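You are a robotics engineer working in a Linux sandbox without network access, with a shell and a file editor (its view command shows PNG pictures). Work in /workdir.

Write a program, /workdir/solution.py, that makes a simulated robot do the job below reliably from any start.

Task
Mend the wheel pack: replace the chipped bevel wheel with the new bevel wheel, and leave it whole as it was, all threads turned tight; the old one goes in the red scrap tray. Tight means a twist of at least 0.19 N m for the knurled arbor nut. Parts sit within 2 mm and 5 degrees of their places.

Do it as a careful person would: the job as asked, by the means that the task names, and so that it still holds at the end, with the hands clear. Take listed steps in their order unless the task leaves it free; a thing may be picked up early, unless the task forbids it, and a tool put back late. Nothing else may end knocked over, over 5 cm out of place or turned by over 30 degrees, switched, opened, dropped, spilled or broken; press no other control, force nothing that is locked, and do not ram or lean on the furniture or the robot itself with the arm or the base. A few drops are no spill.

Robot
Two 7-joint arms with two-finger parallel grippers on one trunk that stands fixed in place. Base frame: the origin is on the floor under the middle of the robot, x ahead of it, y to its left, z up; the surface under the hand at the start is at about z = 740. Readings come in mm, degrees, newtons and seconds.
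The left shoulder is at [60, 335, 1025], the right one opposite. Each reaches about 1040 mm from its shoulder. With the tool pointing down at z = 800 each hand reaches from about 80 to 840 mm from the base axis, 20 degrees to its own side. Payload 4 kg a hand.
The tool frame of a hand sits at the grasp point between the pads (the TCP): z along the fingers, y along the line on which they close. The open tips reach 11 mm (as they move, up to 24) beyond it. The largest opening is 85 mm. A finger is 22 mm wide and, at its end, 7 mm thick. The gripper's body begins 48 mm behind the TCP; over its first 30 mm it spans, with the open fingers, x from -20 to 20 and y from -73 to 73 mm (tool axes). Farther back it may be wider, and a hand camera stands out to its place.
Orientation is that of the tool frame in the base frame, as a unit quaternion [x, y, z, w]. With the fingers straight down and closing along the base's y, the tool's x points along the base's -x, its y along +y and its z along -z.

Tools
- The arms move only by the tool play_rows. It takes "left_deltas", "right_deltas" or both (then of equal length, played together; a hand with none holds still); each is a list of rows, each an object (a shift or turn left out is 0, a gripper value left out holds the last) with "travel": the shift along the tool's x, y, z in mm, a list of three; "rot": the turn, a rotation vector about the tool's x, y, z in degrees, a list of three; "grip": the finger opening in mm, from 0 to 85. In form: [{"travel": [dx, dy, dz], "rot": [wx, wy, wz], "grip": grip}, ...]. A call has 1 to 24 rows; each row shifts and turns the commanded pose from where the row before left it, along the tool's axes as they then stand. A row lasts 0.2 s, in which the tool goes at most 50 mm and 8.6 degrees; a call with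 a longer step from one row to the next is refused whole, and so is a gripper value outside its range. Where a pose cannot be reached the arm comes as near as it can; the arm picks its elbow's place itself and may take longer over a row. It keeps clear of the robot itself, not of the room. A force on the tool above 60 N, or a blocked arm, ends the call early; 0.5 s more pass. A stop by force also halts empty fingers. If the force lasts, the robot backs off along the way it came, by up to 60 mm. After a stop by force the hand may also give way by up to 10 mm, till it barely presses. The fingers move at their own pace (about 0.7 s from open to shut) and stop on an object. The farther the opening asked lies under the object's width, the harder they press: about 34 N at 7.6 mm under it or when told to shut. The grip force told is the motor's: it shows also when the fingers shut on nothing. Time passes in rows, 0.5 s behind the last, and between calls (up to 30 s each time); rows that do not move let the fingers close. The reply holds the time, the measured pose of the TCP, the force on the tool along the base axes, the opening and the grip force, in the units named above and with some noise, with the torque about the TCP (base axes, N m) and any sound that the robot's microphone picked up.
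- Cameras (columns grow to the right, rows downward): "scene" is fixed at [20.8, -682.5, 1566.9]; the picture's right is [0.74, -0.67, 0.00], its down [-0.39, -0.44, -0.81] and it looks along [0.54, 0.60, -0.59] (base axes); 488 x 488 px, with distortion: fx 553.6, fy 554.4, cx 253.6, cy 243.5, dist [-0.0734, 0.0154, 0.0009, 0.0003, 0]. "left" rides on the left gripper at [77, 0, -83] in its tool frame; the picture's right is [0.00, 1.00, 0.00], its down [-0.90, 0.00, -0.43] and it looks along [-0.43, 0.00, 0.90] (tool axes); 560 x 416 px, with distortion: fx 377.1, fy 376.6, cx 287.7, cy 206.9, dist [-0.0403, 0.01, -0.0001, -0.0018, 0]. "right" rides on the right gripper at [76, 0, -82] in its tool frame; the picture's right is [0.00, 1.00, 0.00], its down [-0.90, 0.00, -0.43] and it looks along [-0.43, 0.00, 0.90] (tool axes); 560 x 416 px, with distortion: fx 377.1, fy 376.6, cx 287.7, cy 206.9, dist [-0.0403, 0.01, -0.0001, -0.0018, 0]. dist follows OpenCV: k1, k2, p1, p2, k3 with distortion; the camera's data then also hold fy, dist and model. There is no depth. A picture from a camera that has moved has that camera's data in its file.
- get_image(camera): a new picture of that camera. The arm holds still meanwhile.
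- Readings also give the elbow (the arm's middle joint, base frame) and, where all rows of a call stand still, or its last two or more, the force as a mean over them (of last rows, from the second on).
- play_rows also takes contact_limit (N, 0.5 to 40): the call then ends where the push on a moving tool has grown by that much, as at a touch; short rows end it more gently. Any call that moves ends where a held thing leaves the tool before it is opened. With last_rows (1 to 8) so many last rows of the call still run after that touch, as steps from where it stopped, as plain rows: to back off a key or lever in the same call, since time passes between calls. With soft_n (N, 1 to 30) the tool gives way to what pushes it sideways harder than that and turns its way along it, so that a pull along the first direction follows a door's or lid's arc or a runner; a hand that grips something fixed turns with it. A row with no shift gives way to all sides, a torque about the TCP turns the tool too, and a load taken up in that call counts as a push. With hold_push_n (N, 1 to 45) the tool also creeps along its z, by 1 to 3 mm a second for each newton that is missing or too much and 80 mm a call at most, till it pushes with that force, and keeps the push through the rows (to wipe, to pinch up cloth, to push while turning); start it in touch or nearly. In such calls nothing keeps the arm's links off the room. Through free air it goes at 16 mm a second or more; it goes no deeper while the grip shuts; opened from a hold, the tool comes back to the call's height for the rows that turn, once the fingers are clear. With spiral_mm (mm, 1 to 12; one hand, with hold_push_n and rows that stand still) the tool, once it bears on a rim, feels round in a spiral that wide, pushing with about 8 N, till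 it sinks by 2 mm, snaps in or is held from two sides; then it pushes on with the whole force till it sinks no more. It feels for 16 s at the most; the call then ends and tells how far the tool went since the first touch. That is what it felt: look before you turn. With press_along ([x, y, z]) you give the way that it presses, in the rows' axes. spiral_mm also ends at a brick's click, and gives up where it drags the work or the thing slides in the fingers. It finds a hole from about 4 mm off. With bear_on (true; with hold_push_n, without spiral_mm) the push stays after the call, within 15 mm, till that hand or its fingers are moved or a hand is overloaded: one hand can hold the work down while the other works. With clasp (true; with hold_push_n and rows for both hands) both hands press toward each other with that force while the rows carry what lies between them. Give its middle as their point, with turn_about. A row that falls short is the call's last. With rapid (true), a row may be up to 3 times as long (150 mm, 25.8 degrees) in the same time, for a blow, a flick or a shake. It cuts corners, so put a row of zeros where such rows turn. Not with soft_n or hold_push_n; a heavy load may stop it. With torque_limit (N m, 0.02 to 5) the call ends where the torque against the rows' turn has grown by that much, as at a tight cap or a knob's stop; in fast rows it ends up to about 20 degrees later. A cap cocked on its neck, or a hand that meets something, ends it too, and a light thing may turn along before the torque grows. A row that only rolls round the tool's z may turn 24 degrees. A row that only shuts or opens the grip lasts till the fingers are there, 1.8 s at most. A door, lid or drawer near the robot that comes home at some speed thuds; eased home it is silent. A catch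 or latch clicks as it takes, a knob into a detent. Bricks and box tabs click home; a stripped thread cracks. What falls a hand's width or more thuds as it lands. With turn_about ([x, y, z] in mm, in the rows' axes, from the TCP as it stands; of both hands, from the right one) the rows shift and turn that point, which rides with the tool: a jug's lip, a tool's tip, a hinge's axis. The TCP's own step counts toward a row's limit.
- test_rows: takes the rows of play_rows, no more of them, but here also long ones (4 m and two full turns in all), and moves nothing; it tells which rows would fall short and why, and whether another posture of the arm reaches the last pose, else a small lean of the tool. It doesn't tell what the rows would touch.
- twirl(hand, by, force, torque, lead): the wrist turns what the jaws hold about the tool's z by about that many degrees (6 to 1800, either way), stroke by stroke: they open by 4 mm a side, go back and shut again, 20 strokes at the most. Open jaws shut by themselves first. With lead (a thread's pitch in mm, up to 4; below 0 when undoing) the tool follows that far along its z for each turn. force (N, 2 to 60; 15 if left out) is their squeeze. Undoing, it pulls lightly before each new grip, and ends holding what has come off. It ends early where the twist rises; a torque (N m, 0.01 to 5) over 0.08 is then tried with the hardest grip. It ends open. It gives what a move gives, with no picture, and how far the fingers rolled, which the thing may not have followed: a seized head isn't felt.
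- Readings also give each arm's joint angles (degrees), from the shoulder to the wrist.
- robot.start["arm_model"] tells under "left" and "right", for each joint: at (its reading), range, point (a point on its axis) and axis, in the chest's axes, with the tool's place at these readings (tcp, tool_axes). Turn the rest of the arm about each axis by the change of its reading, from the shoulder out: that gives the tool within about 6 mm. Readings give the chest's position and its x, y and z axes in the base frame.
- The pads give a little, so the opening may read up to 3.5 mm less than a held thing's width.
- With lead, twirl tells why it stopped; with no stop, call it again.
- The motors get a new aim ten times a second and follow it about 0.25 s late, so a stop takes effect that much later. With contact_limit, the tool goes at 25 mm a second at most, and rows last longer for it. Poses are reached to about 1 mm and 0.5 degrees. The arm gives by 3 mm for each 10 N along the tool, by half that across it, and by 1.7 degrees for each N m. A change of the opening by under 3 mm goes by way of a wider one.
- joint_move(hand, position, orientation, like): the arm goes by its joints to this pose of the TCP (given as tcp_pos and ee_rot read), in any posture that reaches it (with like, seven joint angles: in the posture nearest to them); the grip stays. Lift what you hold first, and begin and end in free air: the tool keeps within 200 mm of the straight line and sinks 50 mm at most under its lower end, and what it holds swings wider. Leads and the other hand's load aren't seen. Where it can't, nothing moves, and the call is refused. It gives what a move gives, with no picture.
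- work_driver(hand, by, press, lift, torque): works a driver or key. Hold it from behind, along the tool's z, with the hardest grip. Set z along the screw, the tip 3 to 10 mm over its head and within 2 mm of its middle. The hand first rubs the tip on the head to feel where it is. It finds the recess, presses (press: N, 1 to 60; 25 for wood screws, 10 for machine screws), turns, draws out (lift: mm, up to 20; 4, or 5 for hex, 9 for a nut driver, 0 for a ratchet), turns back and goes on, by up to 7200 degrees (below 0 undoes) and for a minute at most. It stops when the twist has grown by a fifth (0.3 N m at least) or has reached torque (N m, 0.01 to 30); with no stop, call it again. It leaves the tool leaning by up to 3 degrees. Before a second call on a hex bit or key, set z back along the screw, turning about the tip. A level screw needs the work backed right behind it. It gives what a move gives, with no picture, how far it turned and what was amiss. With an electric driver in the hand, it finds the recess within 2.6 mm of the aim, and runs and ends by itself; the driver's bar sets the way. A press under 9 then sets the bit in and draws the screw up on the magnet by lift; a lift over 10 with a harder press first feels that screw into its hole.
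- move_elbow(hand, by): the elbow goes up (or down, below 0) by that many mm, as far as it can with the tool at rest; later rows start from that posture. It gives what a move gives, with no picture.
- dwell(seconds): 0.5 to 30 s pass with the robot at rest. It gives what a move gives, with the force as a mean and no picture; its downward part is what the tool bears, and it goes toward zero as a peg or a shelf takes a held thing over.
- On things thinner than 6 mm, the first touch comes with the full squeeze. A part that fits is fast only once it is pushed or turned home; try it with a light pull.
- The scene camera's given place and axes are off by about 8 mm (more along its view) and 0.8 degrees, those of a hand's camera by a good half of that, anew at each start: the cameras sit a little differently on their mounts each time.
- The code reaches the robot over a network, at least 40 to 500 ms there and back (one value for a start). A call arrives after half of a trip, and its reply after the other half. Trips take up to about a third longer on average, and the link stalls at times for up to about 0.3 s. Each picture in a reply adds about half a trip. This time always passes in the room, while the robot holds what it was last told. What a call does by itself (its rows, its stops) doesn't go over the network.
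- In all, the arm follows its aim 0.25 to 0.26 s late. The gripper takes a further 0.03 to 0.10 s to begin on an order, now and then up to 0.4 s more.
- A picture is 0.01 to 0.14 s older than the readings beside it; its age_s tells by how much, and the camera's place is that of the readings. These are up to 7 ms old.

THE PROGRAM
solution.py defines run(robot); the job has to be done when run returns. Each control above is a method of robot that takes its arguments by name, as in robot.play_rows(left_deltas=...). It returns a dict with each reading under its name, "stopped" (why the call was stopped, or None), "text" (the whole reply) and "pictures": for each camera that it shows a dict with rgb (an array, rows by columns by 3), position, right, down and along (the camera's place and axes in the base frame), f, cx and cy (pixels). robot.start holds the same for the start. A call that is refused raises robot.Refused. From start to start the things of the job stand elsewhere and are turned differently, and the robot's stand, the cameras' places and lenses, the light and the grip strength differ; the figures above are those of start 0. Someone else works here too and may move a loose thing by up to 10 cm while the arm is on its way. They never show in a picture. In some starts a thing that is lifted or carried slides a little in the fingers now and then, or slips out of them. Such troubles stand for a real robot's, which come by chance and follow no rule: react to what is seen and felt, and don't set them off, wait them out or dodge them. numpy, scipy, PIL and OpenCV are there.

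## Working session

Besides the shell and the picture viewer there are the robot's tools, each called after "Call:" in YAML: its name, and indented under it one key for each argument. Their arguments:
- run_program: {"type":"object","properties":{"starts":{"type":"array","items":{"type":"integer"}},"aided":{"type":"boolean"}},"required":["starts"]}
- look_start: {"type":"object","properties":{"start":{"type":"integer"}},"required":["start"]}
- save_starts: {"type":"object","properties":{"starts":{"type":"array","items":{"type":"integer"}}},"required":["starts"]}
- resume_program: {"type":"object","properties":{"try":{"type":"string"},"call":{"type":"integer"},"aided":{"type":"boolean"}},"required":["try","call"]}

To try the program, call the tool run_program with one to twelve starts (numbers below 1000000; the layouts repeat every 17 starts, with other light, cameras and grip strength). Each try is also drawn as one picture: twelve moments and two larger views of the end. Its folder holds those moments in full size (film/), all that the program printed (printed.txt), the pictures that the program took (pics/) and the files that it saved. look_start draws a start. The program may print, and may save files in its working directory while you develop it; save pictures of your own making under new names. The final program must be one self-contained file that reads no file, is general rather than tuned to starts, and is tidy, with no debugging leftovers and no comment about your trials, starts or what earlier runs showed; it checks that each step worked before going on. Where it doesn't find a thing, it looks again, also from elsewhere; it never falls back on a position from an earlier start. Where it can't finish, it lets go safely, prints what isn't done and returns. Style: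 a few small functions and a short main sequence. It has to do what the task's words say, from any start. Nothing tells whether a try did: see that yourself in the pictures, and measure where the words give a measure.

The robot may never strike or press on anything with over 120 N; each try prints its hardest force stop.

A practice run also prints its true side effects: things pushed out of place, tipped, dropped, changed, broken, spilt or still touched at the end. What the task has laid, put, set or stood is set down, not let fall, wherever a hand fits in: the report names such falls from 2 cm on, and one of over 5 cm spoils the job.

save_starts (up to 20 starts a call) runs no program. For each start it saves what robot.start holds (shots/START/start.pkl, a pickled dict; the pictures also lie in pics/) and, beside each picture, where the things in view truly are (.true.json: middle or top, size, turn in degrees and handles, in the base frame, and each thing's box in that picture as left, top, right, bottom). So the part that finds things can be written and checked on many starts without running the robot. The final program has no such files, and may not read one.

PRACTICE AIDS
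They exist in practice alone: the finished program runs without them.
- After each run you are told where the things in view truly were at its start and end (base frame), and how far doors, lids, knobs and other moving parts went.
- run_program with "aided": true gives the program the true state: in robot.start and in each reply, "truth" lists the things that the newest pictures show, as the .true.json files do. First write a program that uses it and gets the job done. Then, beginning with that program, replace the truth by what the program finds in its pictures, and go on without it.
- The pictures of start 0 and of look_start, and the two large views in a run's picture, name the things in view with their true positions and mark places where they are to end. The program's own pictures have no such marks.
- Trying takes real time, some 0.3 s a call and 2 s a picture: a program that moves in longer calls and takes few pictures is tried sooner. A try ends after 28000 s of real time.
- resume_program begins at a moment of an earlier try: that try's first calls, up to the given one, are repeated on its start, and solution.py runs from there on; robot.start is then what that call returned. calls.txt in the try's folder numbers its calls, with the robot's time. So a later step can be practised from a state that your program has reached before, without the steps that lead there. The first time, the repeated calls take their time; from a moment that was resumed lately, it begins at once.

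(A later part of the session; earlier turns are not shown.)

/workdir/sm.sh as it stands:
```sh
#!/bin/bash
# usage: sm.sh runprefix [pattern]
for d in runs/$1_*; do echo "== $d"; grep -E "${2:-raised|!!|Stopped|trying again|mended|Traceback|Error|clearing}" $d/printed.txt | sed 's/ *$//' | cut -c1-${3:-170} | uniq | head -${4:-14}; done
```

Call:
run_program:
  starts: [1,5,6,7,13,21,28,31]
  aided: true

```text
start 1: the program ran to its end; ended at 567 s after 260 calls; force stops 0; side effects: none; picture: runs/018_start1/film.png
truly, at the start (base frame, mm): flute wheel middle [555.0, 78.0, 804.0], turned -90.0 degrees; bevel wheel middle [478.0, 210.0, 750.0], turned -74.0 degrees; middle spacer middle [555.0, 78.0, 854.0], turned -90.0 degrees; cup wheel middle [555.0, 78.0, 876.0], turned -90.0 degrees; long spacer middle [555.0, 78.0, 886.0], turned -90.0 degrees; knurled arbor nut middle [555.0, 78.0, 911.0], turned -90.0 degrees; chipped bevel wheel middle [555.0, 78.0, 836.0], turned -90.0 degrees; red scrap tray inside top [543.0, -259.0, 744.0], turned 76.0 degrees; red scrap tray middle [543.0, -259.0, 754.0], turned -104.0 degrees
truly, at the end (base frame, mm):

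start 5: the program ran to its end; ended at 712 s after 407 calls; force stops 0; side effects: none; picture: runs/018_start5/film.png
truly, at the start (base frame, mm): flute wheel middle [655.0, -122.0, 804.0], turned -90.0 degrees; bevel wheel middle [583.0, 208.0, 750.0], turned -73.0 degrees; middle spacer middle [655.0, -122.0, 854.0], turned -90.0 degrees; cup wheel middle [655.0, -122.0, 876.0], turned -90.0 degrees; long spacer middle [655.0, -122.0, 886.0], turned -90.0 degrees; knurled arbor nut middle [655.0, -122.0, 911.0], turned -90.0 degrees; chipped bevel wheel middle [655.0, -122.0, 836.0], turned -90.0 degrees; red scrap tray inside top [650.0, -354.0, 744.0], turned 65.0 degrees
truly, at the end (base frame, mm): flute wheel middle [655.0, -122.0, 804.0], turned -90.0 degrees; short spacer middle [655.0, -122.0, 820.0], turned -90.0 degrees; bevel wheel middle [655.0, -122.0, 836.0], turned -137.0 degrees; middle spacer middle [655.0, -122.0, 854.0], turned -88.0 degrees; cup wheel middle [655.0, -122.0, 876.0], turned -90.0 degrees; long spacer middle [655.0, -122.0, 886.0], turned -56.0 degrees; knurled arbor nut middle [655.0, -122.0, 911.0], turned -74.0 degrees; chipped bevel wheel middle [651.0, -357.0, 754.0], turned -112.0 degrees; red scrap tray inside top [650.0, -354.0, 744.0], turned 65.0 degrees; red scrap tray middle [650.0, -354.0, 754.0], turned -115.0 degrees

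start 6: the program ran to its end; ended at 816 s after 457 calls; force stops 0; side effects: none; picture: runs/018_start6/film.png
truly, at the start (base frame, mm): flute wheel middle [605.0, 28.0, 804.0], turned -90.0 degrees; bevel wheel middle [525.0, 175.0, 750.0], turned -136.0 degrees; middle spacer middle [605.0, 28.0, 854.0], turned -90.0 degrees; cup wheel middle [605.0, 28.0, 876.0], turned -90.0 degrees; long spacer middle [605.0, 28.0, 886.0], turned -90.0 degrees; knurled arbor nut middle [605.0, 28.0, 911.0], turned -90.0 degrees; chipped bevel wheel middle [605.0, 28.0, 836.0], turned -90.0 degrees; red scrap tray inside top [597.0, -242.0, 744.0], turned 75.0 degrees
truly, at the end (base frame, mm): flute wheel middle [605.0, 28.0, 804.0], turned -90.0 degrees; bevel wheel middle [605.0, 28.0, 836.0], turned 164.0 degrees; middle spacer middle [605.0, 28.0, 854.0], turned -82.0 degrees; cup wheel middle [605.0, 28.0, 876.0], turned 20.0 degrees; long spacer middle [605.0, 28.0, 886.0], turned 75.0 degrees; knurled arbor nut middle [605.0, 28.0, 911.0], turned -77.0 degrees; chipped bevel wheel middle [598.0, -243.0, 754.0], turned -116.0 degrees; red scrap tray inside top [597.0, -242.0, 744.0], turned 75.0 degrees; red scrap tray middle [597.0, -242.0, 754.0], turned -105.0 degrees

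start 7: the program ran to its end; ended at 290 s after 152 calls; force stops 0; side effects: wp long is still touched; picture: runs/018_start7/film.png
truly, at the start (base frame, mm): flute wheel middle [655.0, 78.0, 804.0], turned -90.0 degrees; bevel wheel middle [602.0, 222.0, 750.0], turned 88.0 degrees; middle spacer middle [655.0, 78.0, 854.0], turned -90.0 degrees; cup wheel middle [655.0, 78.0, 876.0], turned -90.0 degrees; long spacer middle [655.0, 78.0, 886.0], turned -90.0 degrees; knurled arbor nut middle [655.0, 78.0, 911.0], turned -90.0 degrees; chipped bevel wheel middle [655.0, 78.0, 836.0], turned -90.0 degrees; red scrap tray inside top [587.0, -251.0, 744.0], turned 54.0 degrees; red scrap tray middle [587.0, -251.0, 754.0], turned -126.0 degrees
truly, at the end (base frame, mm): flute wheel middle [655.0, 78.0, 804.0], turned -90.0 degrees; bevel wheel middle [602.0, 222.0, 750.0], turned 88.0 degrees; middle spacer middle [655.0, 78.0, 854.0], turned -90.0 degrees; cup wheel middle [655.0, 78.0, 876.0], turned -90.0 degrees; long spacer middle [416.0, 113.0, 1104.0], turned -65.0 degrees; knurled arbor nut middle [506.0, -12.0, 748.0], turned -157.0 degrees; chipped bevel wheel middle [655.0, 78.0, 836.0], turned -90.0 degrees; red scrap tray inside top [587.0, -251.0, 744.0], turned 54.0 degrees; red scrap tray middle [587.0, -251.0, 754.0], turned -126.0 degrees

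start 13: the program ran to its end; ended at 2614 s after 1211 calls; force stops 0; side effects: none; picture: runs/018_start13/film.png
truly, at the start (base frame, mm): flute wheel middle [555.0, 28.0, 804.0], turned -90.0 degrees; bevel wheel middle [511.0, 180.0, 750.0], turned -106.0 degrees; middle spacer middle [555.0, 28.0, 854.0], turned -90.0 degrees; cup wheel middle [555.0, 28.0, 876.0], turned -90.0 degrees; long spacer middle [555.0, 28.0, 886.0], turned -90.0 degrees; knurled arbor nut middle [555.0, 28.0, 911.0], turned -90.0 degrees; chipped bevel wheel middle [555.0, 28.0, 836.0], turned -90.0 degrees; red scrap tray inside top [477.0, -182.0, 744.0], turned 103.0 degrees; red scrap tray middle [477.0, -182.0, 754.0], turned -77.0 degrees
truly, at the end (base frame, mm): flute wheel middle [555.0, 28.0, 804.0], turned -90.0 degrees; bevel wheel middle [555.0, 28.0, 836.0], turned -177.0 degrees; cup wheel middle [555.0, 28.0, 876.0], turned -104.0 degrees; long spacer middle [555.0, 28.0, 886.0], turned -44.0 degrees; knurled arbor nut middle [555.0, 28.0, 910.0], turned -36.0 degrees; chipped bevel wheel middle [477.0, -183.0, 754.0], turned -157.0 degrees; red scrap tray inside top [477.0, -182.0, 744.0], turned 103.0 degrees; red scrap tray middle [477.0, -182.0, 754.0], turned -77.0 degrees

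start 21: the program ran to its end; ended at 822 s after 347 calls; force stops 0; side effects: none; picture: runs/018_start21/film.png
truly, at the start (base frame, mm): flute wheel middle [655.0, -22.0, 804.0], turned -90.0 degrees; bevel wheel middle [487.0, 76.0, 750.0], turned -118.0 degrees; middle spacer middle [655.0, -22.0, 854.0], turned -90.0 degrees; cup wheel middle [655.0, -22.0, 876.0], turned -90.0 degrees; long spacer middle [655.0, -22.0, 886.0], turned -90.0 degrees; knurled arbor nut middle [655.0, -22.0, 911.0], turned -90.0 degrees; chipped bevel wheel middle [655.0, -22.0, 836.0], turned -90.0 degrees; red scrap tray inside top [632.0, -359.0, 744.0], turned 103.0 degrees
truly, at the end (base frame, mm):

start 28: the program ran to its end; ended at 824 s after 490 calls; force stops 0; side effects: none; picture: runs/018_start28/film.png
truly, at the start (base frame, mm): flute wheel middle [555.0, -22.0, 804.0], turned -90.0 degrees; bevel wheel middle [700.0, 219.0, 750.0], turned -153.0 degrees; middle spacer middle [555.0, -22.0, 854.0], turned -90.0 degrees; cup wheel middle [555.0, -22.0, 876.0], turned -90.0 degrees; long spacer middle [555.0, -22.0, 886.0], turned -90.0 degrees; knurled arbor nut middle [555.0, -22.0, 911.0], turned -90.0 degrees; chipped bevel wheel middle [555.0, -22.0, 836.0], turned -90.0 degrees; red scrap tray inside top [510.0, -252.0, 744.0], turned 61.0 degrees; red scrap tray middle [510.0, -252.0, 754.0], turned -119.0 degrees
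truly, at the end (base frame, mm): flute wheel middle [555.0, -22.0, 804.0], turned -90.0 degrees; short spacer middle [555.0, -22.0, 820.0], turned -90.0 degrees; bevel wheel middle [555.0, -22.0, 836.0], turned 151.0 degrees; middle spacer middle [555.0, -22.0, 854.0], turned 17.0 degrees; cup wheel middle [555.0, -21.0, 876.0], turned -90.0 degrees; long spacer middle [555.0, -22.0, 886.0], turned -133.0 degrees; knurled arbor nut middle [555.0, -22.0, 911.0], turned -69.0 degrees; chipped bevel wheel middle [511.0, -252.0, 754.0], turned -162.0 degrees; red scrap tray inside top [510.0, -252.0, 744.0], turned 61.0 degrees; red scrap tray middle [510.0, -252.0, 754.0], turned -119.0 degrees

start 31: the program ran to its end; ended at 822 s after 458 calls; force stops 0; side effects: none; picture: runs/018_start31/film.png
truly, at the start (base frame, mm): flute wheel middle [605.0, 28.0, 804.0], turned -90.0 degrees; bevel wheel middle [580.0, 265.0, 750.0], turned 162.0 degrees; middle spacer middle [605.0, 28.0, 854.0], turned -90.0 degrees; cup wheel middle [605.0, 28.0, 876.0], turned -90.0 degrees; long spacer middle [605.0, 28.0, 886.0], turned -90.0 degrees; knurled arbor nut middle [605.0, 28.0, 911.0], turned -90.0 degrees; chipped bevel wheel middle [605.0, 28.0, 836.0], turned -90.0 degrees; red scrap tray inside top [612.0, -272.0, 744.0], turned 65.0 degrees
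truly, at the end (base frame, mm): flute wheel middle [605.0, 28.0, 804.0], turned -90.0 degrees; bevel wheel middle [605.0, 28.0, 836.0], turned 110.0 degrees; cup wheel middle [605.0, 28.0, 876.0], turned -90.0 degrees; long spacer middle [605.0, 28.0, 886.0], turned 105.0 degrees; knurled arbor nut middle [605.0, 28.0, 911.0], turned -79.0 degrees; chipped bevel wheel middle [613.0, -270.0, 754.0], turned -120.0 degrees; red scrap tray inside top [612.0, -272.0, 744.0], turned 65.0 degrees; red scrap tray middle [612.0, -272.0, 754.0], turned -115.0 degrees
```

```bash
cd /workdir; ./sm.sh 018 "raised|!!|Stopped|mended|Traceback|Error|clearing|DROP|ways" 200 17; python fk.py '01[78]_*' | cut -c1-100,190-
```

```text
== runs/018_start1
224 !! ['lay_on_bench:arbor'] ['stopped in row 10 (left hand): the held thing left the tool; the commanded pose is now the measured one']
224 raised in lay_on_bench:arbor Lost('the arbor nut slipped out of the fingers')
288 DROP long spacer [534.7 -90.7 773. ] heading 9 from arbor 170
292 raised in lay_on_bench:long Lost('rehearsal')
303 ways [544.4 -85.5 740. ] [(32, -20, -160, 40), (32, 50, 20, -10), (32, 0, 20, 60)] {'centre': [547.0, -93.0, 756.0], 'yaw': -77.0, 'tilt': 90}
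377 DROP long spacer [469.  -83.5 772.4] heading 26 from arbor 183
382 raised in lay_on_bench:long Lost('rehearsal')
392 ways [479.3 -70.7 740. ] [(32, -20, -160, 40), (32, 0, 20, 60), (32, 0, -160, 60)] {'centre': [481.0, -78.0, 756.0], 'yaw': 116.0, 'tilt': 90}
519 DROP middle spacer [438.    4.6 786.2] heading 41 from arbor 138
524 raised in lay_on_bench:middle Lost('rehearsal')
545 raised in lay_on_bench:middle Trouble('there is no room on the bench for the middle spacer')
Stopped: there is no room on the bench for the middle spacer. Not done: chipped wheel into the tray, new wheel onto the arbor, pack whole and nut tight.
== runs/018_start13
246 DROP long spacer [ 616.5 -110.8  775.2] heading -18 from arbor 152
250 raised in lay_on_bench:long Lost('rehearsal')
262 ways [639.8 -85.7 740. ] [] {'centre': [641.0, -85.0, 756.0], 'yaw': 66.0, 'tilt': 90}
262 raised in take_stray:long Missed('the fingers do not get at the long spacer')
295 ways [639.6 -85.7 740. ] [] {'centre': [641.0, -85.0, 756.0], 'yaw': 66.0, 'tilt': 90}
295 raised in take_stray:long Missed('the fingers do not get at the long spacer')
326 ways [640.5 -84.7 740. ] [(32, 50, -110, -10)] {'centre': [641.0, -85.0, 756.0], 'yaw': 66.0, 'tilt': 90}
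376 ways [386.4  23.1 740. ] [(32, -20, -140, 40), (32, 0, -140, 60), (32, 0, 40, 60)] {'centre': [387.0, 24.0, 756.0], 'yaw': -53.0, 'tilt': 90}
501 DROP middle spacer [397.  -75.4 785. ] heading 41 from arbor 189
505 raised in lay_on_bench:middle Lost('rehearsal')
758 !! ['take_from_bench:arbor'] ['heard: thud', 'stopped in row 8 (left hand): the held thing left the tool; the commanded pose is now the measured one']
758 raised in take_from_bench:arbor Lost('the arbor nut slipped out of the fingers')
1028 raised in screw_on:arbor Lost('the nut does not run down to its seat')
1293 raised in screw_on:arbor Lost('the nut does not run down to its seat')
1558 raised in screw_on:arbor Lost('the nut does not run down to its seat')
1818 raised in screw_on:arbor Lost('the nut does not run down to its seat')
2081 raised in screw_on:arbor Lost('the nut does not run down to its seat')
== runs/018_start21
255 DROP long spacer [502.4 -43.6 775.5] heading -48 from arbor 154
259 raised in lay_on_bench:long Lost('rehearsal')
270 ways [508.7 -54.2 740. ] [(32, -20, 130, 40), (32, -20, -50, 40), (32, 0, -50, 60)] {'centre': [509.0, -55.0, 756.0], 'yaw': -137.0, 'tilt': 90}
303 raised in put_aside Lost('the long spacer slipped out of the fingers')
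334 ways [ 546.9 -127.9  740. ] [(32, 0, 10, 60), (32, -20, -80, 40), (32, 0, 100, 60)] {'centre': [549.0, -132.0, 756.0], 'yaw': -73.0, 'tilt': 90}
397 ways [613.3 146.9 740. ] [(32, 50, 40, -10), (32, -20, 220, 40)] {'centre': [620.0, 152.0, 756.0], 'yaw': 41.0, 'tilt': 90}
446 !! ['grips_on_stray:long'] ['right hand out of reach, approached as far as the arm can: row 4 (row 4: joint 6, 7 at its end (1 is at the shoulder); short by 32']
446 raised in grips_on_stray:long OutOfReach('the right hand does not reach [305. -15. 982.]')
489 ways [495.3 -86.1 740. ] [(32, 0, -20, 60), (32, -20, 160, 40), (32, 0, 160, 60)] {'centre': [496.0, -87.0, 756.0], 'yaw': -111.0, 'tilt': 90}
506 raised in take_stray:long Missed('the fingers missed the long spacer')
520 ways [401.3 -55.2 740. ] [(32, -20, -20, 40), (32, 0, -20, 60), (32, -20, 160, 40)] {'centre': [402.0, -56.0, 756.0], 'yaw': -106.0, 'tilt': 90}
558 ways [604.8 139.  740. ] [(32, 50, 31, 50), (32, 50, 51, 50), (32, 50, 11, 50)] {'centre': [605.0, 139.0, 756.0], 'yaw': -5.0, 'tilt': 180}
596 ways [613.  147.9 740. ] [(32, 50, 31, 50), (32, 50, 51, 50), (32, 50, 11, 50)] {'centre': [614.0, 148.0, 756.0], 'yaw': 4.0, 'tilt': 180}
634 ways [613.9 148.6 740. ] [(32, 50, 31, 50), (32, 50, 51, 50), (32, 50, 11, 50)] {'centre': [615.0, 148.0, 756.0], 'yaw': 14.0, 'tilt': 180}
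671 ways [613.7 149.4 740. ] [(32, 50, 31, 50), (32, 50, 51, 50), (32, 50, 11, 50)] {'centre': [615.0, 149.0, 756.0], 'yaw': 24.0, 'tilt': 180}
708 ways [615.7 148.7 740. ] [(32, 50, 31, 50), (32, 50, 51, 50), (32, 50, 11, 50)] {'centre': [616.0, 149.0, 756.0], 'yaw': 33.0, 'tilt': 179}
746 ways [615.4 150.8 740. ] [(32, 50, 31, 50), (32, 50, 51, 50), (32, 50, 11, 50)] {'centre': [616.0, 151.0, 756.0], 'yaw': 46.0, 'tilt': 179}
== runs/018_start28
230 !! ['lay_on_bench:long'] ['heard: thud']
230 raised in lay_on_bench:long Lost('the long spacer slipped out of the fingers')
336 DROP middle spacer [370.5 157.9 784.4] heading 6 from arbor 258
339 raised in lay_on_bench:middle Lost('rehearsal')
537 DROP long spacer [571.2 121.5 775.9] heading 21 from arbor 144
541 raised in thread_on:long Lost('rehearsal')
552 ways [580.8 122.  740. ] [(32, 50, 30, -10), (32, -20, -60, 40), (32, -20, 210, 40)] {'centre': [585.0, 123.0, 756.0], 'yaw': -64.0, 'tilt': 90}
579 !! ['put_aside'] ['stopped in row 3 (right hand): the held thing left the tool; the commanded pose is now the measured one']
579 raised in put_aside Lost('the long spacer slipped out of the fingers')
590 ways [446.8 113.9 740. ] [(32, 0, 50, 60), (32, 50, 50, -10), (32, -20, 140, 40)] {'centre': [447.0, 113.0, 756.0], 'yaw': -41.0, 'tilt': 90}
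692 !! ['screw_on:arbor'] ['right hand out of reach, approached as far as the arm can: row 9 (row 9: joint 7 at its end (1 is at the shoulder); short by 1.0 m']
704 !! ['screw_on:arbor'] ['right hand out of reach, approached as far as the arm can: row 9 (row 9: joint 6, 7 at its end (1 is at the shoulder); short by 0.']
713 !! ['screw_on:arbor'] ['right hand out of reach, approached as far as the arm can: row 9 (row 9: joint 7 at its end (1 is at the shoulder); short by 0.0 m']
721 !! ['screw_on:arbor'] ['right hand out of reach, approached as far as the arm can: row 9 (row 9: joint 6, 7 at its end (1 is at the shoulder); short by 1.']
730 !! ['screw_on:arbor'] ['right hand out of reach, approached as far as the arm can: row 9 (row 9: joint 6, 7 at its end (1 is at the shoulder); short by 2.']
740 !! ['screw_on:arbor'] ['right hand out of reach, approached as far as the arm can: row 9 (row 9: joint 6, 7 at its end (1 is at the shoulder); short by 2.']
749 !! ['screw_on:arbor'] ['right hand out of reach, approached as far as the arm can: row 9 (row 9: joint 7 at its end (1 is at the shoulder); short by 0.0 m']
== runs/018_start31
217 DROP long spacer [ 408.  -145.2  773.6] heading -3 from arbor 263
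221 raised in lay_on_bench:long Lost('rehearsal')
231 ways [ 421.3 -141.9  740. ] [(32, 0, 0, 60), (32, -20, -180, 40), (32, 0, -180, 60)] {'centre': [421.0, -150.0, 756.0], 'yaw': -91.0, 'tilt': 90}
290 DROP long spacer [438.2 -21.3 774.1] heading 8 from arbor 174
294 raised in lay_on_bench:long Lost('rehearsal')
302 ways [440.7 -20.  740. ] [(32, -20, -80, 40), (32, 0, -80, 60), (32, -20, -170, 40)] {'centre': [448.0, -20.0, 756.0], 'yaw': -82.0, 'tilt': 90}
343 ways [ 511.3 -116.9  740. ] [(32, -20, -140, 40), (32, 0, -140, 60), (32, 50, 40, -10)] {'centre': [515.0, -123.0, 755.0], 'yaw': -45.0, 'tilt': 90}
447 DROP middle spacer [403.8 -18.7 785.7] heading 6 from arbor 207
450 raised in lay_on_bench:middle Lost('rehearsal')
587 !! ['search:cup'] ['left hand out of reach, approached as far as the arm can: row 7 (row 7: joint 6, 7 at its end (1 is at the shoulder); short by 9.0']
The wheel pack is mended.
== runs/018_start5
230 DROP long spacer [562.8  30.3 771.8] heading 5 from arbor 178
234 raised in lay_on_bench:long Lost('rehearsal')
244 ways [571.8  32.7 740. ] [(32, 0, 0, 60), (32, 50, 0, -10), (32, -20, 180, 40)] {'centre': [572.0, 33.0, 755.0], 'yaw': -87.0, 'tilt': 90}
298 !! ['free_spots'] ['right hand out of reach, approached as far as the arm can: row 9 (row 9: joint 6, 7 at its end (1 is at the shoulder); short by 18']
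298 raised in free_spots OutOfReach('the right hand does not reach [ 411. -116. 1122.]')
358 !! ['free_spots'] ['right hand out of reach, approached as far as the arm can: row 8 (row 8: joint 6, 7 at its end (1 is at the shoulder); short by 34']
358 raised in free_spots OutOfReach('the right hand does not reach [ 411. -116. 1122.]')
443 !! ['search:middle'] ['right hand out of reach, approached as far as the arm can: row 10 (row 10: joint 6, 7 at its end (1 is at the shoulder); short by ']
568 !! ['screw_on:arbor'] ['right hand out of reach, approached as far as the arm can: row 8 (row 8: joint 7 at its end (1 is at the shoulder); short by 0.0 m']
578 !! ['screw_on:arbor'] ['right hand out of reach, approached as far as the arm can: row 8 (row 8: joint 7 at its end (1 is at the shoulder); short by 1.0 m']
586 !! ['screw_on:arbor'] ['right hand out of reach, approached as far as the arm can: row 8 (row 8: joint 7 at its end (1 is at the shoulder); short by 1.0 m']
593 !! ['screw_on:arbor'] ['right hand out of reach, approached as far as the arm can: row 8 (row 8: joint 7 at its end (1 is at the shoulder); short by 0.0 m']
601 !! ['screw_on:arbor'] ['right hand out of reach, approached as far as the arm can: row 8 (row 8: joint 7 at its end (1 is at the shoulder); short by 1.0 m']
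610 !! ['screw_on:arbor'] ['right hand out of reach, approached as far as the arm can: row 9 (row 9: joint 7 at its end (1 is at the shoulder); short by 0.0 m']
618 !! ['screw_on:arbor'] ['right hand out of reach, approached as far as the arm can: row 8 (row 8: joint 7 at its end (1 is at the shoulder); short by 1.0 m']
628 !! ['screw_on:arbor'] ['right hand out of reach, approached as far as the arm can: row 8 (row 8: joint 7 at its end (1 is at the shoulder); short by 1.0 m']
637 !! ['screw_on:arbor'] ['right hand out of reach, approached as far as the arm can: row 8 (row 8: joint 7 at its end (1 is at the shoulder); short by 0.0 m']
== runs/018_start6
221 DROP long spacer [ 380.6 -130.   775.5] heading 16 from arbor 274
224 raised in lay_on_bench:long Lost('rehearsal')
235 ways [ 389.3 -124.3  740. ] [(32, -20, 10, 40), (32, 0, 10, 60), (32, -20, -170, 40)] {'centre': [389.0, -123.0, 756.0], 'yaw': -75.0, 'tilt': 90}
292 DROP long spacer [ 391.1 -119.9  772.8] heading -23 from arbor 260
296 raised in lay_on_bench:long Lost('rehearsal')
306 ways [ 395.2 -121.6  740. ] [(32, -20, -110, 40), (32, 0, -110, 60), (32, -20, 70, 40)] {'centre': [399.0, -123.0, 756.0], 'yaw': -113.0, 'tilt': 90}
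349 ways [480.9 -97.3 740. ] [(32, -20, -140, 40), (32, 0, -140, 60), (32, 50, 40, -10)] {'centre': [485.0, -103.0, 755.0], 'yaw': -46.0, 'tilt': 90}
457 DROP middle spacer [ 472.  -114.2  786.3] heading 14 from arbor 194
461 raised in lay_on_bench:middle Lost('rehearsal')
603 !! ['take_from_bench:cup'] ['heard: thud']
604 !! ['thread_on:cup'] ['stopped in row 3 (left hand): the held thing left the tool; the commanded pose is now the measured one']
604 raised in thread_on:cup Lost('the cup wheel slipped out of the fingers')
The wheel pack is mended.
== runs/018_start7
225 DROP long spacer [505.1 -72.1 773. ] heading -63 from arbor 212
228 raised in lay_on_bench:long Lost('rehearsal')
238 ways [511.8 -93.3 740. ] [(32, 0, -60, 60), (32, 50, -60, -10), (32, -20, -150, 40)] {'centre': [512.0, -94.0, 756.0], 'yaw': -153.0, 'tilt': 90}
259 !! ['free_spots'] ['left hand out of reach, approached as far as the arm can: row 11 (row 11: joint 6, 7 at its end (1 is at the shoulder); short by 1']
259 raised in free_spots OutOfReach('the left hand does not reach [ 404.   83. 1122.]')
264 !! ['free_spots'] ['left hand out of reach, approached as far as the arm can: row 7 (row 7: joint 6, 7 at its end (1 is at the shoulder); short by 27.']
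264 raised in free_spots OutOfReach('the left hand does not reach [ 404.   83. 1122.]')
268 !! ['free_spots'] ['left hand out of reach, approached as far as the arm can: row 7 (row 7: joint 6, 7 at its end (1 is at the shoulder); short by 28.']
268 raised in free_spots OutOfReach('the left hand does not reach [ 404.   83. 1122.]')
272 !! ['free_spots'] ['left hand out of reach, approached as far as the arm can: row 7 (row 7: joint 6, 7 at its end (1 is at the shoulder); short by 29.']
272 raised in free_spots OutOfReach('the left hand does not reach [ 404.   83. 1122.]')
276 !! ['free_spots'] ['left hand out of reach, approached as far as the arm can: row 7 (row 7: joint 6, 7 at its end (1 is at the shoulder); short by 27.']
276 raised in free_spots OutOfReach('the left hand does not reach [ 404.   83. 1122.]')
280 !! ['free_spots'] ['left hand out of reach, approached as far as the arm can: row 7 (row 7: joint 6, 7 at its end (1 is at the shoulder); short by 28.']
280 raised in free_spots OutOfReach('the left hand does not reach [ 404.   83. 1122.]')
284 !! ['free_spots'] ['left hand out of reach, approached as far as the arm can: row 7 (row 7: joint 6, 7 at its end (1 is at the shoulder); short by 27.']
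284 raised in free_spots OutOfReach('the left hand does not reach [ 404.   83. 1122.]')
017_start0 [555.  28.] max y-arbor 379 (115, '', array([ 276.8,  407.8, 1377. ]), array([ 229.2,  16  76  84 134]
017_start1 [555.  78.] max y-arbor 516 (155, 'take_from_bench:middle/search:middle', array([ 362. , 5.,   85.,   10.])) absmax [ 90  78 121 145 118 102 158]
017_start12 [655. -22.] max y-arbor 377 (1, '', array([ 138.7,  345.1, 1437.7]), array([ 450.6,  354  77]
017_start19 [555.  78.] max y-arbor 443 (185, 'lay_on_bench:middle', array([ 254.2,  521.3, 1345.2])max [ 84  73  86 141  66 105 149]
017_start30 [555.  28.] max y-arbor 494 (198, 'lay_on_bench:middle', array([ 276. ,  521.6, 1330.8])max [ 67  65  77 142 125  90 159]
017_start31 [605.  28.] max y-arbor 422 (115, 'take_from_bench:long/search:long', array([ 263.6,  45,  10.])) absmax [ 61  67  80 137  40 104  81]
017_start5 [ 656. -122.] max y-arbor 474 (1, '', array([ 139.4,  342.3, 1437.7]), array([ 451.3,  356 173]
017_start6 [605.  28.] max y-arbor 548 (109, 'lay_on_bench:long', array([ 367.4,  575.4, 1174.4]), a [ 61  82 112 145 145 111 159]
018_start1 [555.  78.] max y-arbor 477 (178, 'take_from_bench:long/take_stray:long/grips_on_stray:lo., -107.,  102.,   58.,   75.,   10.])) absmax [ 90  74 108 118 136 102 159]
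018_start13 [555.  28.] max y-arbor 530 (132, 'take_from_bench:long/search:long', array([ 320.3,  55   76.,   56.])) absmax [ 95  90 100 125  90 105 157]
018_start21 [655. -22.] max y-arbor 374 (17, '', array([ 140.6,  336.8, 1437.6]), array([ 452.3,  357 175]
018_start28 [555. -21.] max y-arbor 408 (7, 'calibrate', array([ 364.3,  386.2, 1309.9]), array([ 57 146 128 171 118 176]
018_start31 [605.  28.] max y-arbor 468 (174, 'take_from_bench:long/take_stray:long/grips_on_stray:l, -89., 103.,  46.,  56.,   7.])) absmax [102  90 146 122 174 118 175]
018_start5 [ 655. -122.] max y-arbor 477 (17, '', array([ 138.7,  345.1, 1437.7]), array([ 450.6,  318 176]
018_start6 [605.  28.] max y-arbor 505 (354, 'take_from_bench:long/search:long', array([ 359.3,  532  71.,   26.])) absmax [ 95  74 106 124 140 108 172]
018_start7 [655.  78.] max y-arbor 279 (139, '', array([ 254.4,  119.6, 1333.2]), array([ 449.6,  35145 125 142 118 176]
```

```bash
cd /workdir && wc -l core.py tail.py drop.py && sed -n 1,400p core.py
```

```text
  765 core.py
   79 tail.py
   22 drop.py
  866 total
"""Replace the chipped bevel wheel of the wheel pack with the new one.

Lengths are in mm, angles in degrees. A thing's place is its foot: the middle of its underside.
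"""
from collections import namedtuple
from contextlib import suppress

import cv2
import numpy as np
from scipy.optimize import least_squares
from scipy.spatial.transform import Rotation as Rot

UP = np.array([0., 0., 1.])
FLAT = np.array([1., 1., 0.])
BENCH = 740.
ARBOR_TOP = BENCH + 176
TRAVEL = BENCH + 250            # height of the TCP at which hand and load clear everything
PITCH = 1.4                     # of the nut's thread
THREAD = 6.                     # how far the nut rises before it comes free
STROKE = 132                    # turn of the wrist per grip on the nut
TIGHT = 0.35                    # N m; leaves a margin over the 0.19 asked for

# Colours as boxes in (log R/G, log B/G, log brightness), relative to the bench.
COLOURS = {
    'bench': ((-.08, -.07, -1.0), (.07, .09, .6)),
    'steel': ((.06, -.28, -.9), (.26, -.04, 2.)),
    'black': ((.02, -.28, -3.), (.28, .02, -.1)),
    'brown': ((.02, -.5, -3.), (.5, .02, -.3)),
    'blue': ((-1., .17, -2.), (.08, 1., 1.)),
    'green': ((-.4, -.8, -2.), (.02, -.22, 1.)),
    'orange': ((.28, -1., -2.), (.9, -.36, 1.)),
    'red': ((.45, -.34, -2.), (1.5, .15, 1.)),
}

# bands: (colour, radius, height) of rings that tell a thing from others.
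# edges: (radius, height) of its circular edges.
# width: where it is gripped. tilt: of the tool then. tip: height of the finger tips over its foot.
# aside: of its axis from the middle of the tips. seat: height of its foot on the arbor.
Thing = namedtuple('Thing', 'name bands edges height width tilt tip aside seat', defaults=[None] * 7)
PACK = Thing('wheel pack', (('steel', 16, 178.5), ('green', 35.5, 150), ('bench', 125, 0)),
             ((21.3, 178.5), (10.6, 178.2), (37.5, 150), (33.4, 150), (30.6, 143.5)))
TRAY = Thing('red scrap tray', (('red', 58, 0), ('red', 67, 20), ('bench', 105, 15)))
NUT = Thing('arbor nut', (('steel', 13.5, 16), ('steel', 19, 16), ('bench', 35.5, 36)),
            ((21.25, 15.9), (10.55, 15.7), (21.35, .3)), 16, 43, 0, 3, 0, BENCH + 162.5)
LONG = Thing('long spacer', (('black', 13.3, 32), ('bench', 25, 16)),
             ((15.85, 31.9), (10.6, 31.8), (15.85, .2)), 32, 32, 0, 15, 0, BENCH + 130)
CUP = Thing('cup wheel', (('steel', 17, 8), ('green', 35.5, 28), ('bench', 48, 20)),
            ((37.5, 28), (33.4, 28), (30.6, 21.5), (23.4, 8), (10.6, 7.5)), 28, 75, 0, 12, 0, BENCH + 122)
MID = Thing('middle spacer', (('blue', 13.8, 16), ('bench', 26, 8)),
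            ((16.75, 15.8), (10.45, 15.6), (16.75, .3)), 16, 34, 0, 3, 0, BENCH + 106)
NEW = Thing('new bevel wheel', (('steel', 30, 8), ('orange', 40.3, 6), ('bench', 55, 0)),
            ((43.7, 2), (35.9, 8), (10.8, 20)), 20, 46, 35, 11, -8, BENCH + 86)
OLD = NEW._replace(name='chipped bevel wheel', bands=(('steel', 17, 20), ('steel', 31, 8), ('brown', 40.3, 6)))
SPACERS = (LONG, MID)           # these can come to lie on their sides

# The hand and wrist as balls in the tool frame: x, y, z, radius.
BALLS = np.array([[0, 0, 0, 35], [0, 45, -45, 30], [0, -45, -45, 30], [85, 0, -90, 28], [0, 0, -110, 60],
                  [0, 0, -180, 60], [70, 0, -150, 50], [0, 0, -250, 55], [0, 0, -310, 60]], float)


class Trouble(Exception):
    """A step did not work."""


class OutOfReach(Trouble):
    """The arm did not get where it was sent."""


class NotFound(Trouble):
    """A thing does not show anywhere on the bench."""


class Lost(Trouble):
    """The part has to be fetched again."""


class Missed(Lost):
    """The part was not where the fingers went for it."""


def ring(radius, height=0., n=48):
    a = (np.arange(n) + .5) * 2 * np.pi / n
    return np.c_[radius * np.cos(a), radius * np.sin(a), np.full(n, height)]


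def grid(middle, half, step):
    k = np.arange(-half, half + 1e-6, step)
    return middle + np.array(np.meshgrid(k, k, [0])).reshape(3, -1).T


def apart(a, b):
    """Horizontal distance."""
    return np.linalg.norm((a - b) * FLAT, axis=-1)


def unit(vectors):
    return vectors / np.maximum(np.linalg.norm(vectors, axis=-1, keepdims=True), 1e-9)


def along(heading):
    return np.array([np.cos(np.radians(heading)), np.sin(np.radians(heading)), 0])


def wrap(angle):
    return (angle + 180) % 360 - 180


def attitude(heading, tilt, roll=0.):
    """Fingers down, the camera toward `heading`, the tips leaning that way by `tilt`."""
    return Rot.from_euler('ZYX', [heading, -tilt, 180 + roll], degrees=True)


def corrected(picture, fix):
    """Place and axes of a camera that sits shifted by fix[:3] and turned by fix[3:] on its mount."""
    axes = np.array([picture['right'], picture['down'], picture['along']], float)
    return picture['position'] + fix[:3] @ axes, Rot.from_rotvec(-fix[3:], degrees=True).as_matrix() @ axes


def outline(thing, eye, lying=None):
    """Points on the edges that show from `eye`, about the thing's place, and the directions across and along them.

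    The thing stands upright, or lies with its axis toward the heading `lying`.
    """
    turn, shift = Rot.identity(), np.zeros(3)
    if lying is not None:
        turn = Rot.from_euler('ZY', [lying, 90], degrees=True)
        shift = UP * thing.width / 2 - along(lying) * thing.height / 2
    eye = turn.inv().apply(eye - shift)
    points = np.vstack([ring(r, z) for r, z in thing.edges])
    points = points[(points[:, 2] > 1) | (np.sum(points * FLAT * (eye - points), axis=1) > 0)]
    tangents = np.cross(UP, points)
    if lying is not None:
        side = unit(np.cross(UP, eye)) * thing.width / 2
        flanks = [s * side + UP * z for s in (-1, 1) for z in np.arange(1, thing.height, 1.5)]
        points, tangents = np.vstack([points, flanks]), np.vstack([tangents, [UP] * len(flanks)])
    across = unit(np.cross(tangents, points - eye))
    return turn.apply(points) + shift, turn.apply(across), turn.apply(unit(np.cross(across, points - eye)))


class View:
    """A picture that is read at points of the base frame."""

    def __init__(self, picture, fix):
        self.picture = picture
        self.place, self.axes = corrected(picture, fix)
        self.rgb = cv2.GaussianBlur(picture['rgb'].astype(np.float32), (0, 0), .8)
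        r, g, b = np.log(self.rgb + 4).transpose(2, 0, 1)
        tone = np.dstack([r - g, b - g, (r + g + b) / 3])
        bluish = tone[(b - r > .13) & (b - r < .42)]
        self.tone = tone - (np.median(bluish, axis=0) if len(bluish) else 0)

    def sample(self, image, points):
        p = self.picture
        k1, k2, p1, p2, k3 = p['dist']
        x, y, z = np.moveaxis((points - self.place) @ self.axes.T, -1, 0)
        x, y = (np.clip(c / np.maximum(z, 1), -2, 2) for c in (x, y))
        r = x * x + y * y
        u = (x * k + 2 * p1 * x * y + p2 * (r + 2 * x * x)) * p['f'] + p['cx']
        v = (y * k + 2 * p2 * x * y + p1 * (r + 2 * y * y)) * p['fy'] + p['cy']
        return cv2.remap(image, u.astype(np.float32), v.astype(np.float32), cv2.INTER_LINEAR, borderValue=np.nan)

    def share(self, colour, places, points):
        """For each place, the share of `points` around it that show the colour."""
        mask = cv2.inRange(self.tone, *COLOURS[colour]).astype(np.float32) / 255
        return np.nan_to_num(self.sample(mask, np.atleast_2d(places)[:, None] + points)).mean(1)

    def likeness(self, bands, feet, bare=1.):
        """How well the colours match at each foot (0 to 1); a share `bare` of bench around it counts as whole."""
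        shares = [self.share(c, feet, ring(r, z, 32)) / (bare if c == 'bench' else 1) for c, r, z in bands]
        return np.minimum(shares, 1).prod(0)

    def contrast(self, feet, points, offsets):
        a, b = (self.sample(self.rgb, feet[:, None] + (points + s * offsets)) for s in (1, -1))
        return np.nan_to_num(np.linalg.norm(a - b, axis=2))

    def fit(self, thing, foot, span, depth=0, lying=None):
        """Lay the thing's edges on the picture's; gives its place and how well they fit (up to 1)."""
        points, across, lengthwise = outline(thing, self.place - foot, lying)
        ray = foot + points.mean(0) * UP - self.place
        pixel = np.linalg.norm(ray) / self.picture['f']
        step = 1.5 * pixel
        n, m = int(span / step) + 1, int(np.ceil(depth / step / 4))
        for gap in (1.4 * pixel, .9 * pixel, .9 * pixel):
            feet = np.vstack([grid(foot + unit(ray) * 4 * step * k, n * step, step) for k in range(-m, m + 1)])
            batches = (self.contrast(f, points, gap * across) for f in np.array_split(feet, len(feet) // 3000 + 1))
            foot = feet[np.concatenate([np.mean(c / (c + 15), axis=1) for c in batches]).argmax()]
            step, n, m = step / 3, 4, 4 * (depth > 0)
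        a, b = (self.contrast(foot[None], points, gap * way) for way in (across, lengthwise))
        return foot, np.mean((a - b) / (a + b + 8))

    def fit_lying(self, part, place):
        """As fit, for a part on its side; also gives the heading of its axis."""
        return max((self.fit(part, place, 7, lying=a) + (a,) for a in range(0, 360, 10)), key=lambda f: f[1])

    def best_match(self, bands, fit=None):
        """The place on the bench that matches best, or None: colours propose places, edges decide."""
        feet = grid(self.place * FLAT + UP * BENCH, 420, 3)
        feet = feet[~np.isnan(self.sample(self.rgb, feet.reshape(281, -1, 3))[..., 0].ravel())]
        scores = np.concatenate([self.likeness(bands, f) for f in np.array_split(feet, 4)])
        if fit is None:
            return feet[scores >= .9 * scores.max()].mean(0) if scores.max() > .4 else None
        best, most = None, .38
        for _ in range(6):
            guess = feet[scores.argmax()]
            if scores.max() > .6 * most:
                foot, quality = fit(guess)
                merit = quality * self.likeness(bands, foot, .6)[0]
                if merit > most:
                    best, most = foot * FLAT + UP * BENCH, merit
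            scores[apart(feet, guess) < 14] = 0
        return best

    def find(self, thing):
        """The thing's place on the bench, or None."""
        if thing is TRAY:
            return self.best_match(thing.bands)
        place = self.best_match(thing.bands, lambda foot: self.fit(thing, foot, 7, 12 * (thing is PACK)))
        if place is None and thing in SPACERS:
            colour, radius = thing.bands[0][0], thing.width / 2
            bands = (colour, thing.height / 6, radius), (colour, thing.height * .4, radius), ('bench', radius + 11, radius)
            place = self.best_match(bands, lambda foot: self.fit_lying(thing, foot)[:2])
        return place

    def confirm(self, part, foot):
        """The part's exact foot if it stands within a few mm of `foot`, else None."""
        exact, quality = self.fit(part, foot, 7)
        own = [band for band in part.bands if band[0] != 'bench']
        return exact if quality > .33 and self.likeness(own, exact)[0] > .3 else None


class Hand:
    """One arm with its gripper and camera. Moves start from the measured pose."""

    def __init__(self, robot, side):
        self.robot, self.side = robot, side
        self.sign = 1 if side == 'left' else -1
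        self.shoulder = np.array([60., 335 * self.sign, 1025])
        self.home = self.shoulder + [390, 15 * self.sign, 65]
        self.fix = np.zeros(6)                      # how the camera sits on its mount
        self.arbor = np.array([600., 0, BENCH])     # the pack's foot: where to look first, then as seen
        self.held = None
        self.read(robot.start)

    def read(self, reply):
        self.pos = np.array(reply[self.side + '_tcp_pos'], float)
        heading, pitch, roll = Rot.from_quat(reply[self.side + '_ee_rot']).as_euler('ZYX', degrees=True)
        self.heading = self.bearing(self.pos) + wrap(heading - self.bearing(self.pos))
        self.tilt, self.roll = -pitch, wrap(roll - 180)
        self.opening = reply[self.side + '_opening']
        self.twist = abs(reply[self.side + '_ft_torque'][2])

    def bearing(self, point):
        x, y, _ = point - self.shoulder
        return np.degrees(np.arctan2(y, x))

    def play(self, rows, **limits):
        """Play rows; tells whether one of the limits ended them."""
        for i in range(0, len(rows), 24):
            reply = self.robot.play_rows(**{self.side + '_deltas': rows[i:i + 24]}, **limits)
            self.read(reply)
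            if self.held and (self.opening < self.held.width - 6 or 'left the tool' in (reply['stopped'] or '')):
                part, self.held = self.held, None
                raise Lost(f'the {part.name} slipped out of the fingers')
            if reply['stopped']:
                if not limits:
                    raise Trouble(f'the {self.side} arm was stopped: {reply["stopped"]}')
                return True
        return False

    def go(self, goal, heading=None, tilt=None, step=45., grip=None, **limits):
        """Move the TCP along a straight line; tells whether it touched something on the way."""
        start = np.r_[self.pos, self.heading, self.tilt, self.roll]
        end = np.r_[goal, start[3:]] if heading is None else np.r_[goal, heading, tilt, 0]
        n = int(max(np.linalg.norm((end - start)[:3]) / step, np.linalg.norm((end - start)[3:]) / 8.3)) + 1
        way = np.linspace(start, end, n + 1)
        turns = [attitude(*pose[3:]) for pose in way]
        rows = [{'travel': turns[k].inv().apply(way[k + 1, :3] - way[k, :3]).tolist(),
                 'rot': (turns[k].inv() * turns[k + 1]).as_rotvec(degrees=True).tolist()} for k in range(n)]
        if grip is not None:
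            rows[0]['grip'] = float(grip)
        touched = self.play(rows, **limits)
        if not touched and (np.linalg.norm(self.pos - goal) > 12 or abs(self.tilt - end[4]) > 5):
            raise OutOfReach(f'the {self.side} hand does not reach {np.round(goal)}')
        return touched

    def settle(self, goal, heading, tilt, within=.5):
        self.go(goal, heading, tilt, step=30)
        for _ in range(4):
            if apart(self.pos, goal) < within and abs(self.pos[2] - goal[2]) < 2 * within:
                break
            self.go(self.pos + .65 * (goal - self.pos), heading, tilt)

    def rise(self, height=TRAVEL, step=30., **limits):
        return self.pos[2] < height - 2 and self.go(self.pos * FLAT + UP * height, step=step, **limits)

    def rest(self):
        self.rise()
        self.go(self.home, 0, 0)

    def unfold(self):
        """Go to the rest pose, with the elbow up and the joints in the middle of their ranges."""
        with suppress(OutOfReach):
            self.rise()
        if self.pos[2] < self.home[2] - 20:
            with suppress(OutOfReach):
                self.go((self.pos + self.home) / 2 * FLAT + self.home * UP)
        try:
            self.read(self.robot.joint_move(hand=self.side, position=self.home.tolist(), like=[0, 12, 0, 80, 0, 88, 0],
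                                            orientation=attitude(0, 0).as_quat().tolist()))
        except self.robot.Refused:
            self.rest()

    def open(self, width):
        self.held = None
        self.play([{'grip': float(width)}])

    def close_on(self, part):
        self.play([{'grip': part.width - 15.}])
        if not -5 < self.opening - part.width < 2.5:
            raise Missed(f'the fingers missed the {part.name}')
        self.held = part

    def look(self):
        return View(self.robot.get_image(camera=self.side)['pictures'][self.side], self.fix)

    def gaps(self, tcp, heading, tilt):
        """How far the parts of the hand would be from the pack in that pose."""
        balls = tcp + attitude(heading, tilt).apply(BALLS[:, :3])
        beside, above = np.maximum([apart(balls, self.arbor) - 48, balls[:, 2] - ARBOR_TOP], 0)
        return np.hypot(beside, above) - BALLS[:, 3]

    def stretch(self, tcp, heading, tilt):
        """From the shoulder to the wrist, once the tool has risen from that pose to the height for travel."""
        return np.linalg.norm(tcp * FLAT + UP * TRAVEL - attitude(heading, tilt).apply(UP * 310) - self.shoulder)

    def fits(self, tcp, heading, tilt):
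        return self.gaps(tcp, heading, tilt).min() > -10 and self.stretch(tcp, heading, tilt) < 728

    def strain(self, tcp, heading, tilt):
        """How awkward a pose is: near the pack, the leaflet or the side wall, or near the ends of the reach."""
        wrist, elbow = tcp - attitude(heading, tilt).apply([UP * 310, UP * 620])
        turn = abs(heading - self.bearing(tcp))
        excess = [*(2 * (30 - self.gaps(tcp, heading, tilt))),
                  wrist[0] - self.arbor[0] - .7 * (wrist[2] - BENCH - 170),
                  (elbow[1] - self.arbor[1]) * self.sign - 370,
                  360 - apart(wrist, self.shoulder),
                  self.stretch(tcp, heading, tilt) - 670,
                  4 * (turn - 130)]
        return np.sum(np.maximum(excess, 0) ** 2) / 50 + turn / 10

    def headings(self, point):
        return self.bearing(point) + np.arange(-130, 131, 10)

    def look_down(self, point, height=350, back=30):
        """Take a picture of a point on the bench, from `height` over it and `back` before it."""
        def tcp(heading):
            eye = point * FLAT + UP * (BENCH + height) - along(heading) * (130 if self.held else back)
            return eye - attitude(heading, 25).apply([77, 0, -83])
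        heading = min(self.headings(point), key=lambda h: self.strain(tcp(h), h, 25))
        self.rise()
        self.go(tcp(heading), heading, 25, grip=None if self.held else 85)
        return self.look()


def search(hand, thing, guess):
    """Look for a thing on the bench, over the guess first, then all around; gives its place and the view."""
    around = [np.array([x, y * hand.sign, BENCH]) for x in (340, 520, 700) for y in (-130, 100, 330)]
    for point in [guess] + sorted(around, key=lambda p: apart(p, guess)):
        try:
            view = hand.look_down(point, 480 if thing in (PACK, TRAY) else 350)
        except OutOfReach:
            hand.unfold()
            continue
        place = view.find(thing)
        if place is not None:
            return place, view
    raise NotFound(f'the {thing.name} was not found')


def calibrate(hand, guess):
    """Find the arbor, and with it how the camera sits, by looking at the pack from several sides."""
    for spread in (60, 45, 75):
        hand.fix = np.zeros(6)
        foot, _ = search(hand, PACK, guess)
        view = hand.look_down(foot, 400)
        sightings = [sighting(view, view.fit(PACK, foot, 16, 16)[0])]
        least = 0 if foot[1] * hand.sign > -15 else 35
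        for turn, tilt in ((-spread, least), (0, 35), (spread, least)):
            hand.fix, foot, _ = reconcile(sightings)
            heading = hand.bearing(foot) + turn
            hand.go(foot + UP * 228 - along(heading) * tilt / 3, heading, tilt)
            view = hand.look()
            sightings.append(sighting(view, view.fit(PACK, foot, 9, 12)[0]))
        hand.fix, hand.arbor, misfit = reconcile(sightings)
        if misfit < 2:
            return
    raise Trouble(f'the {hand.side} camera\'s views of the pack do not agree')
```

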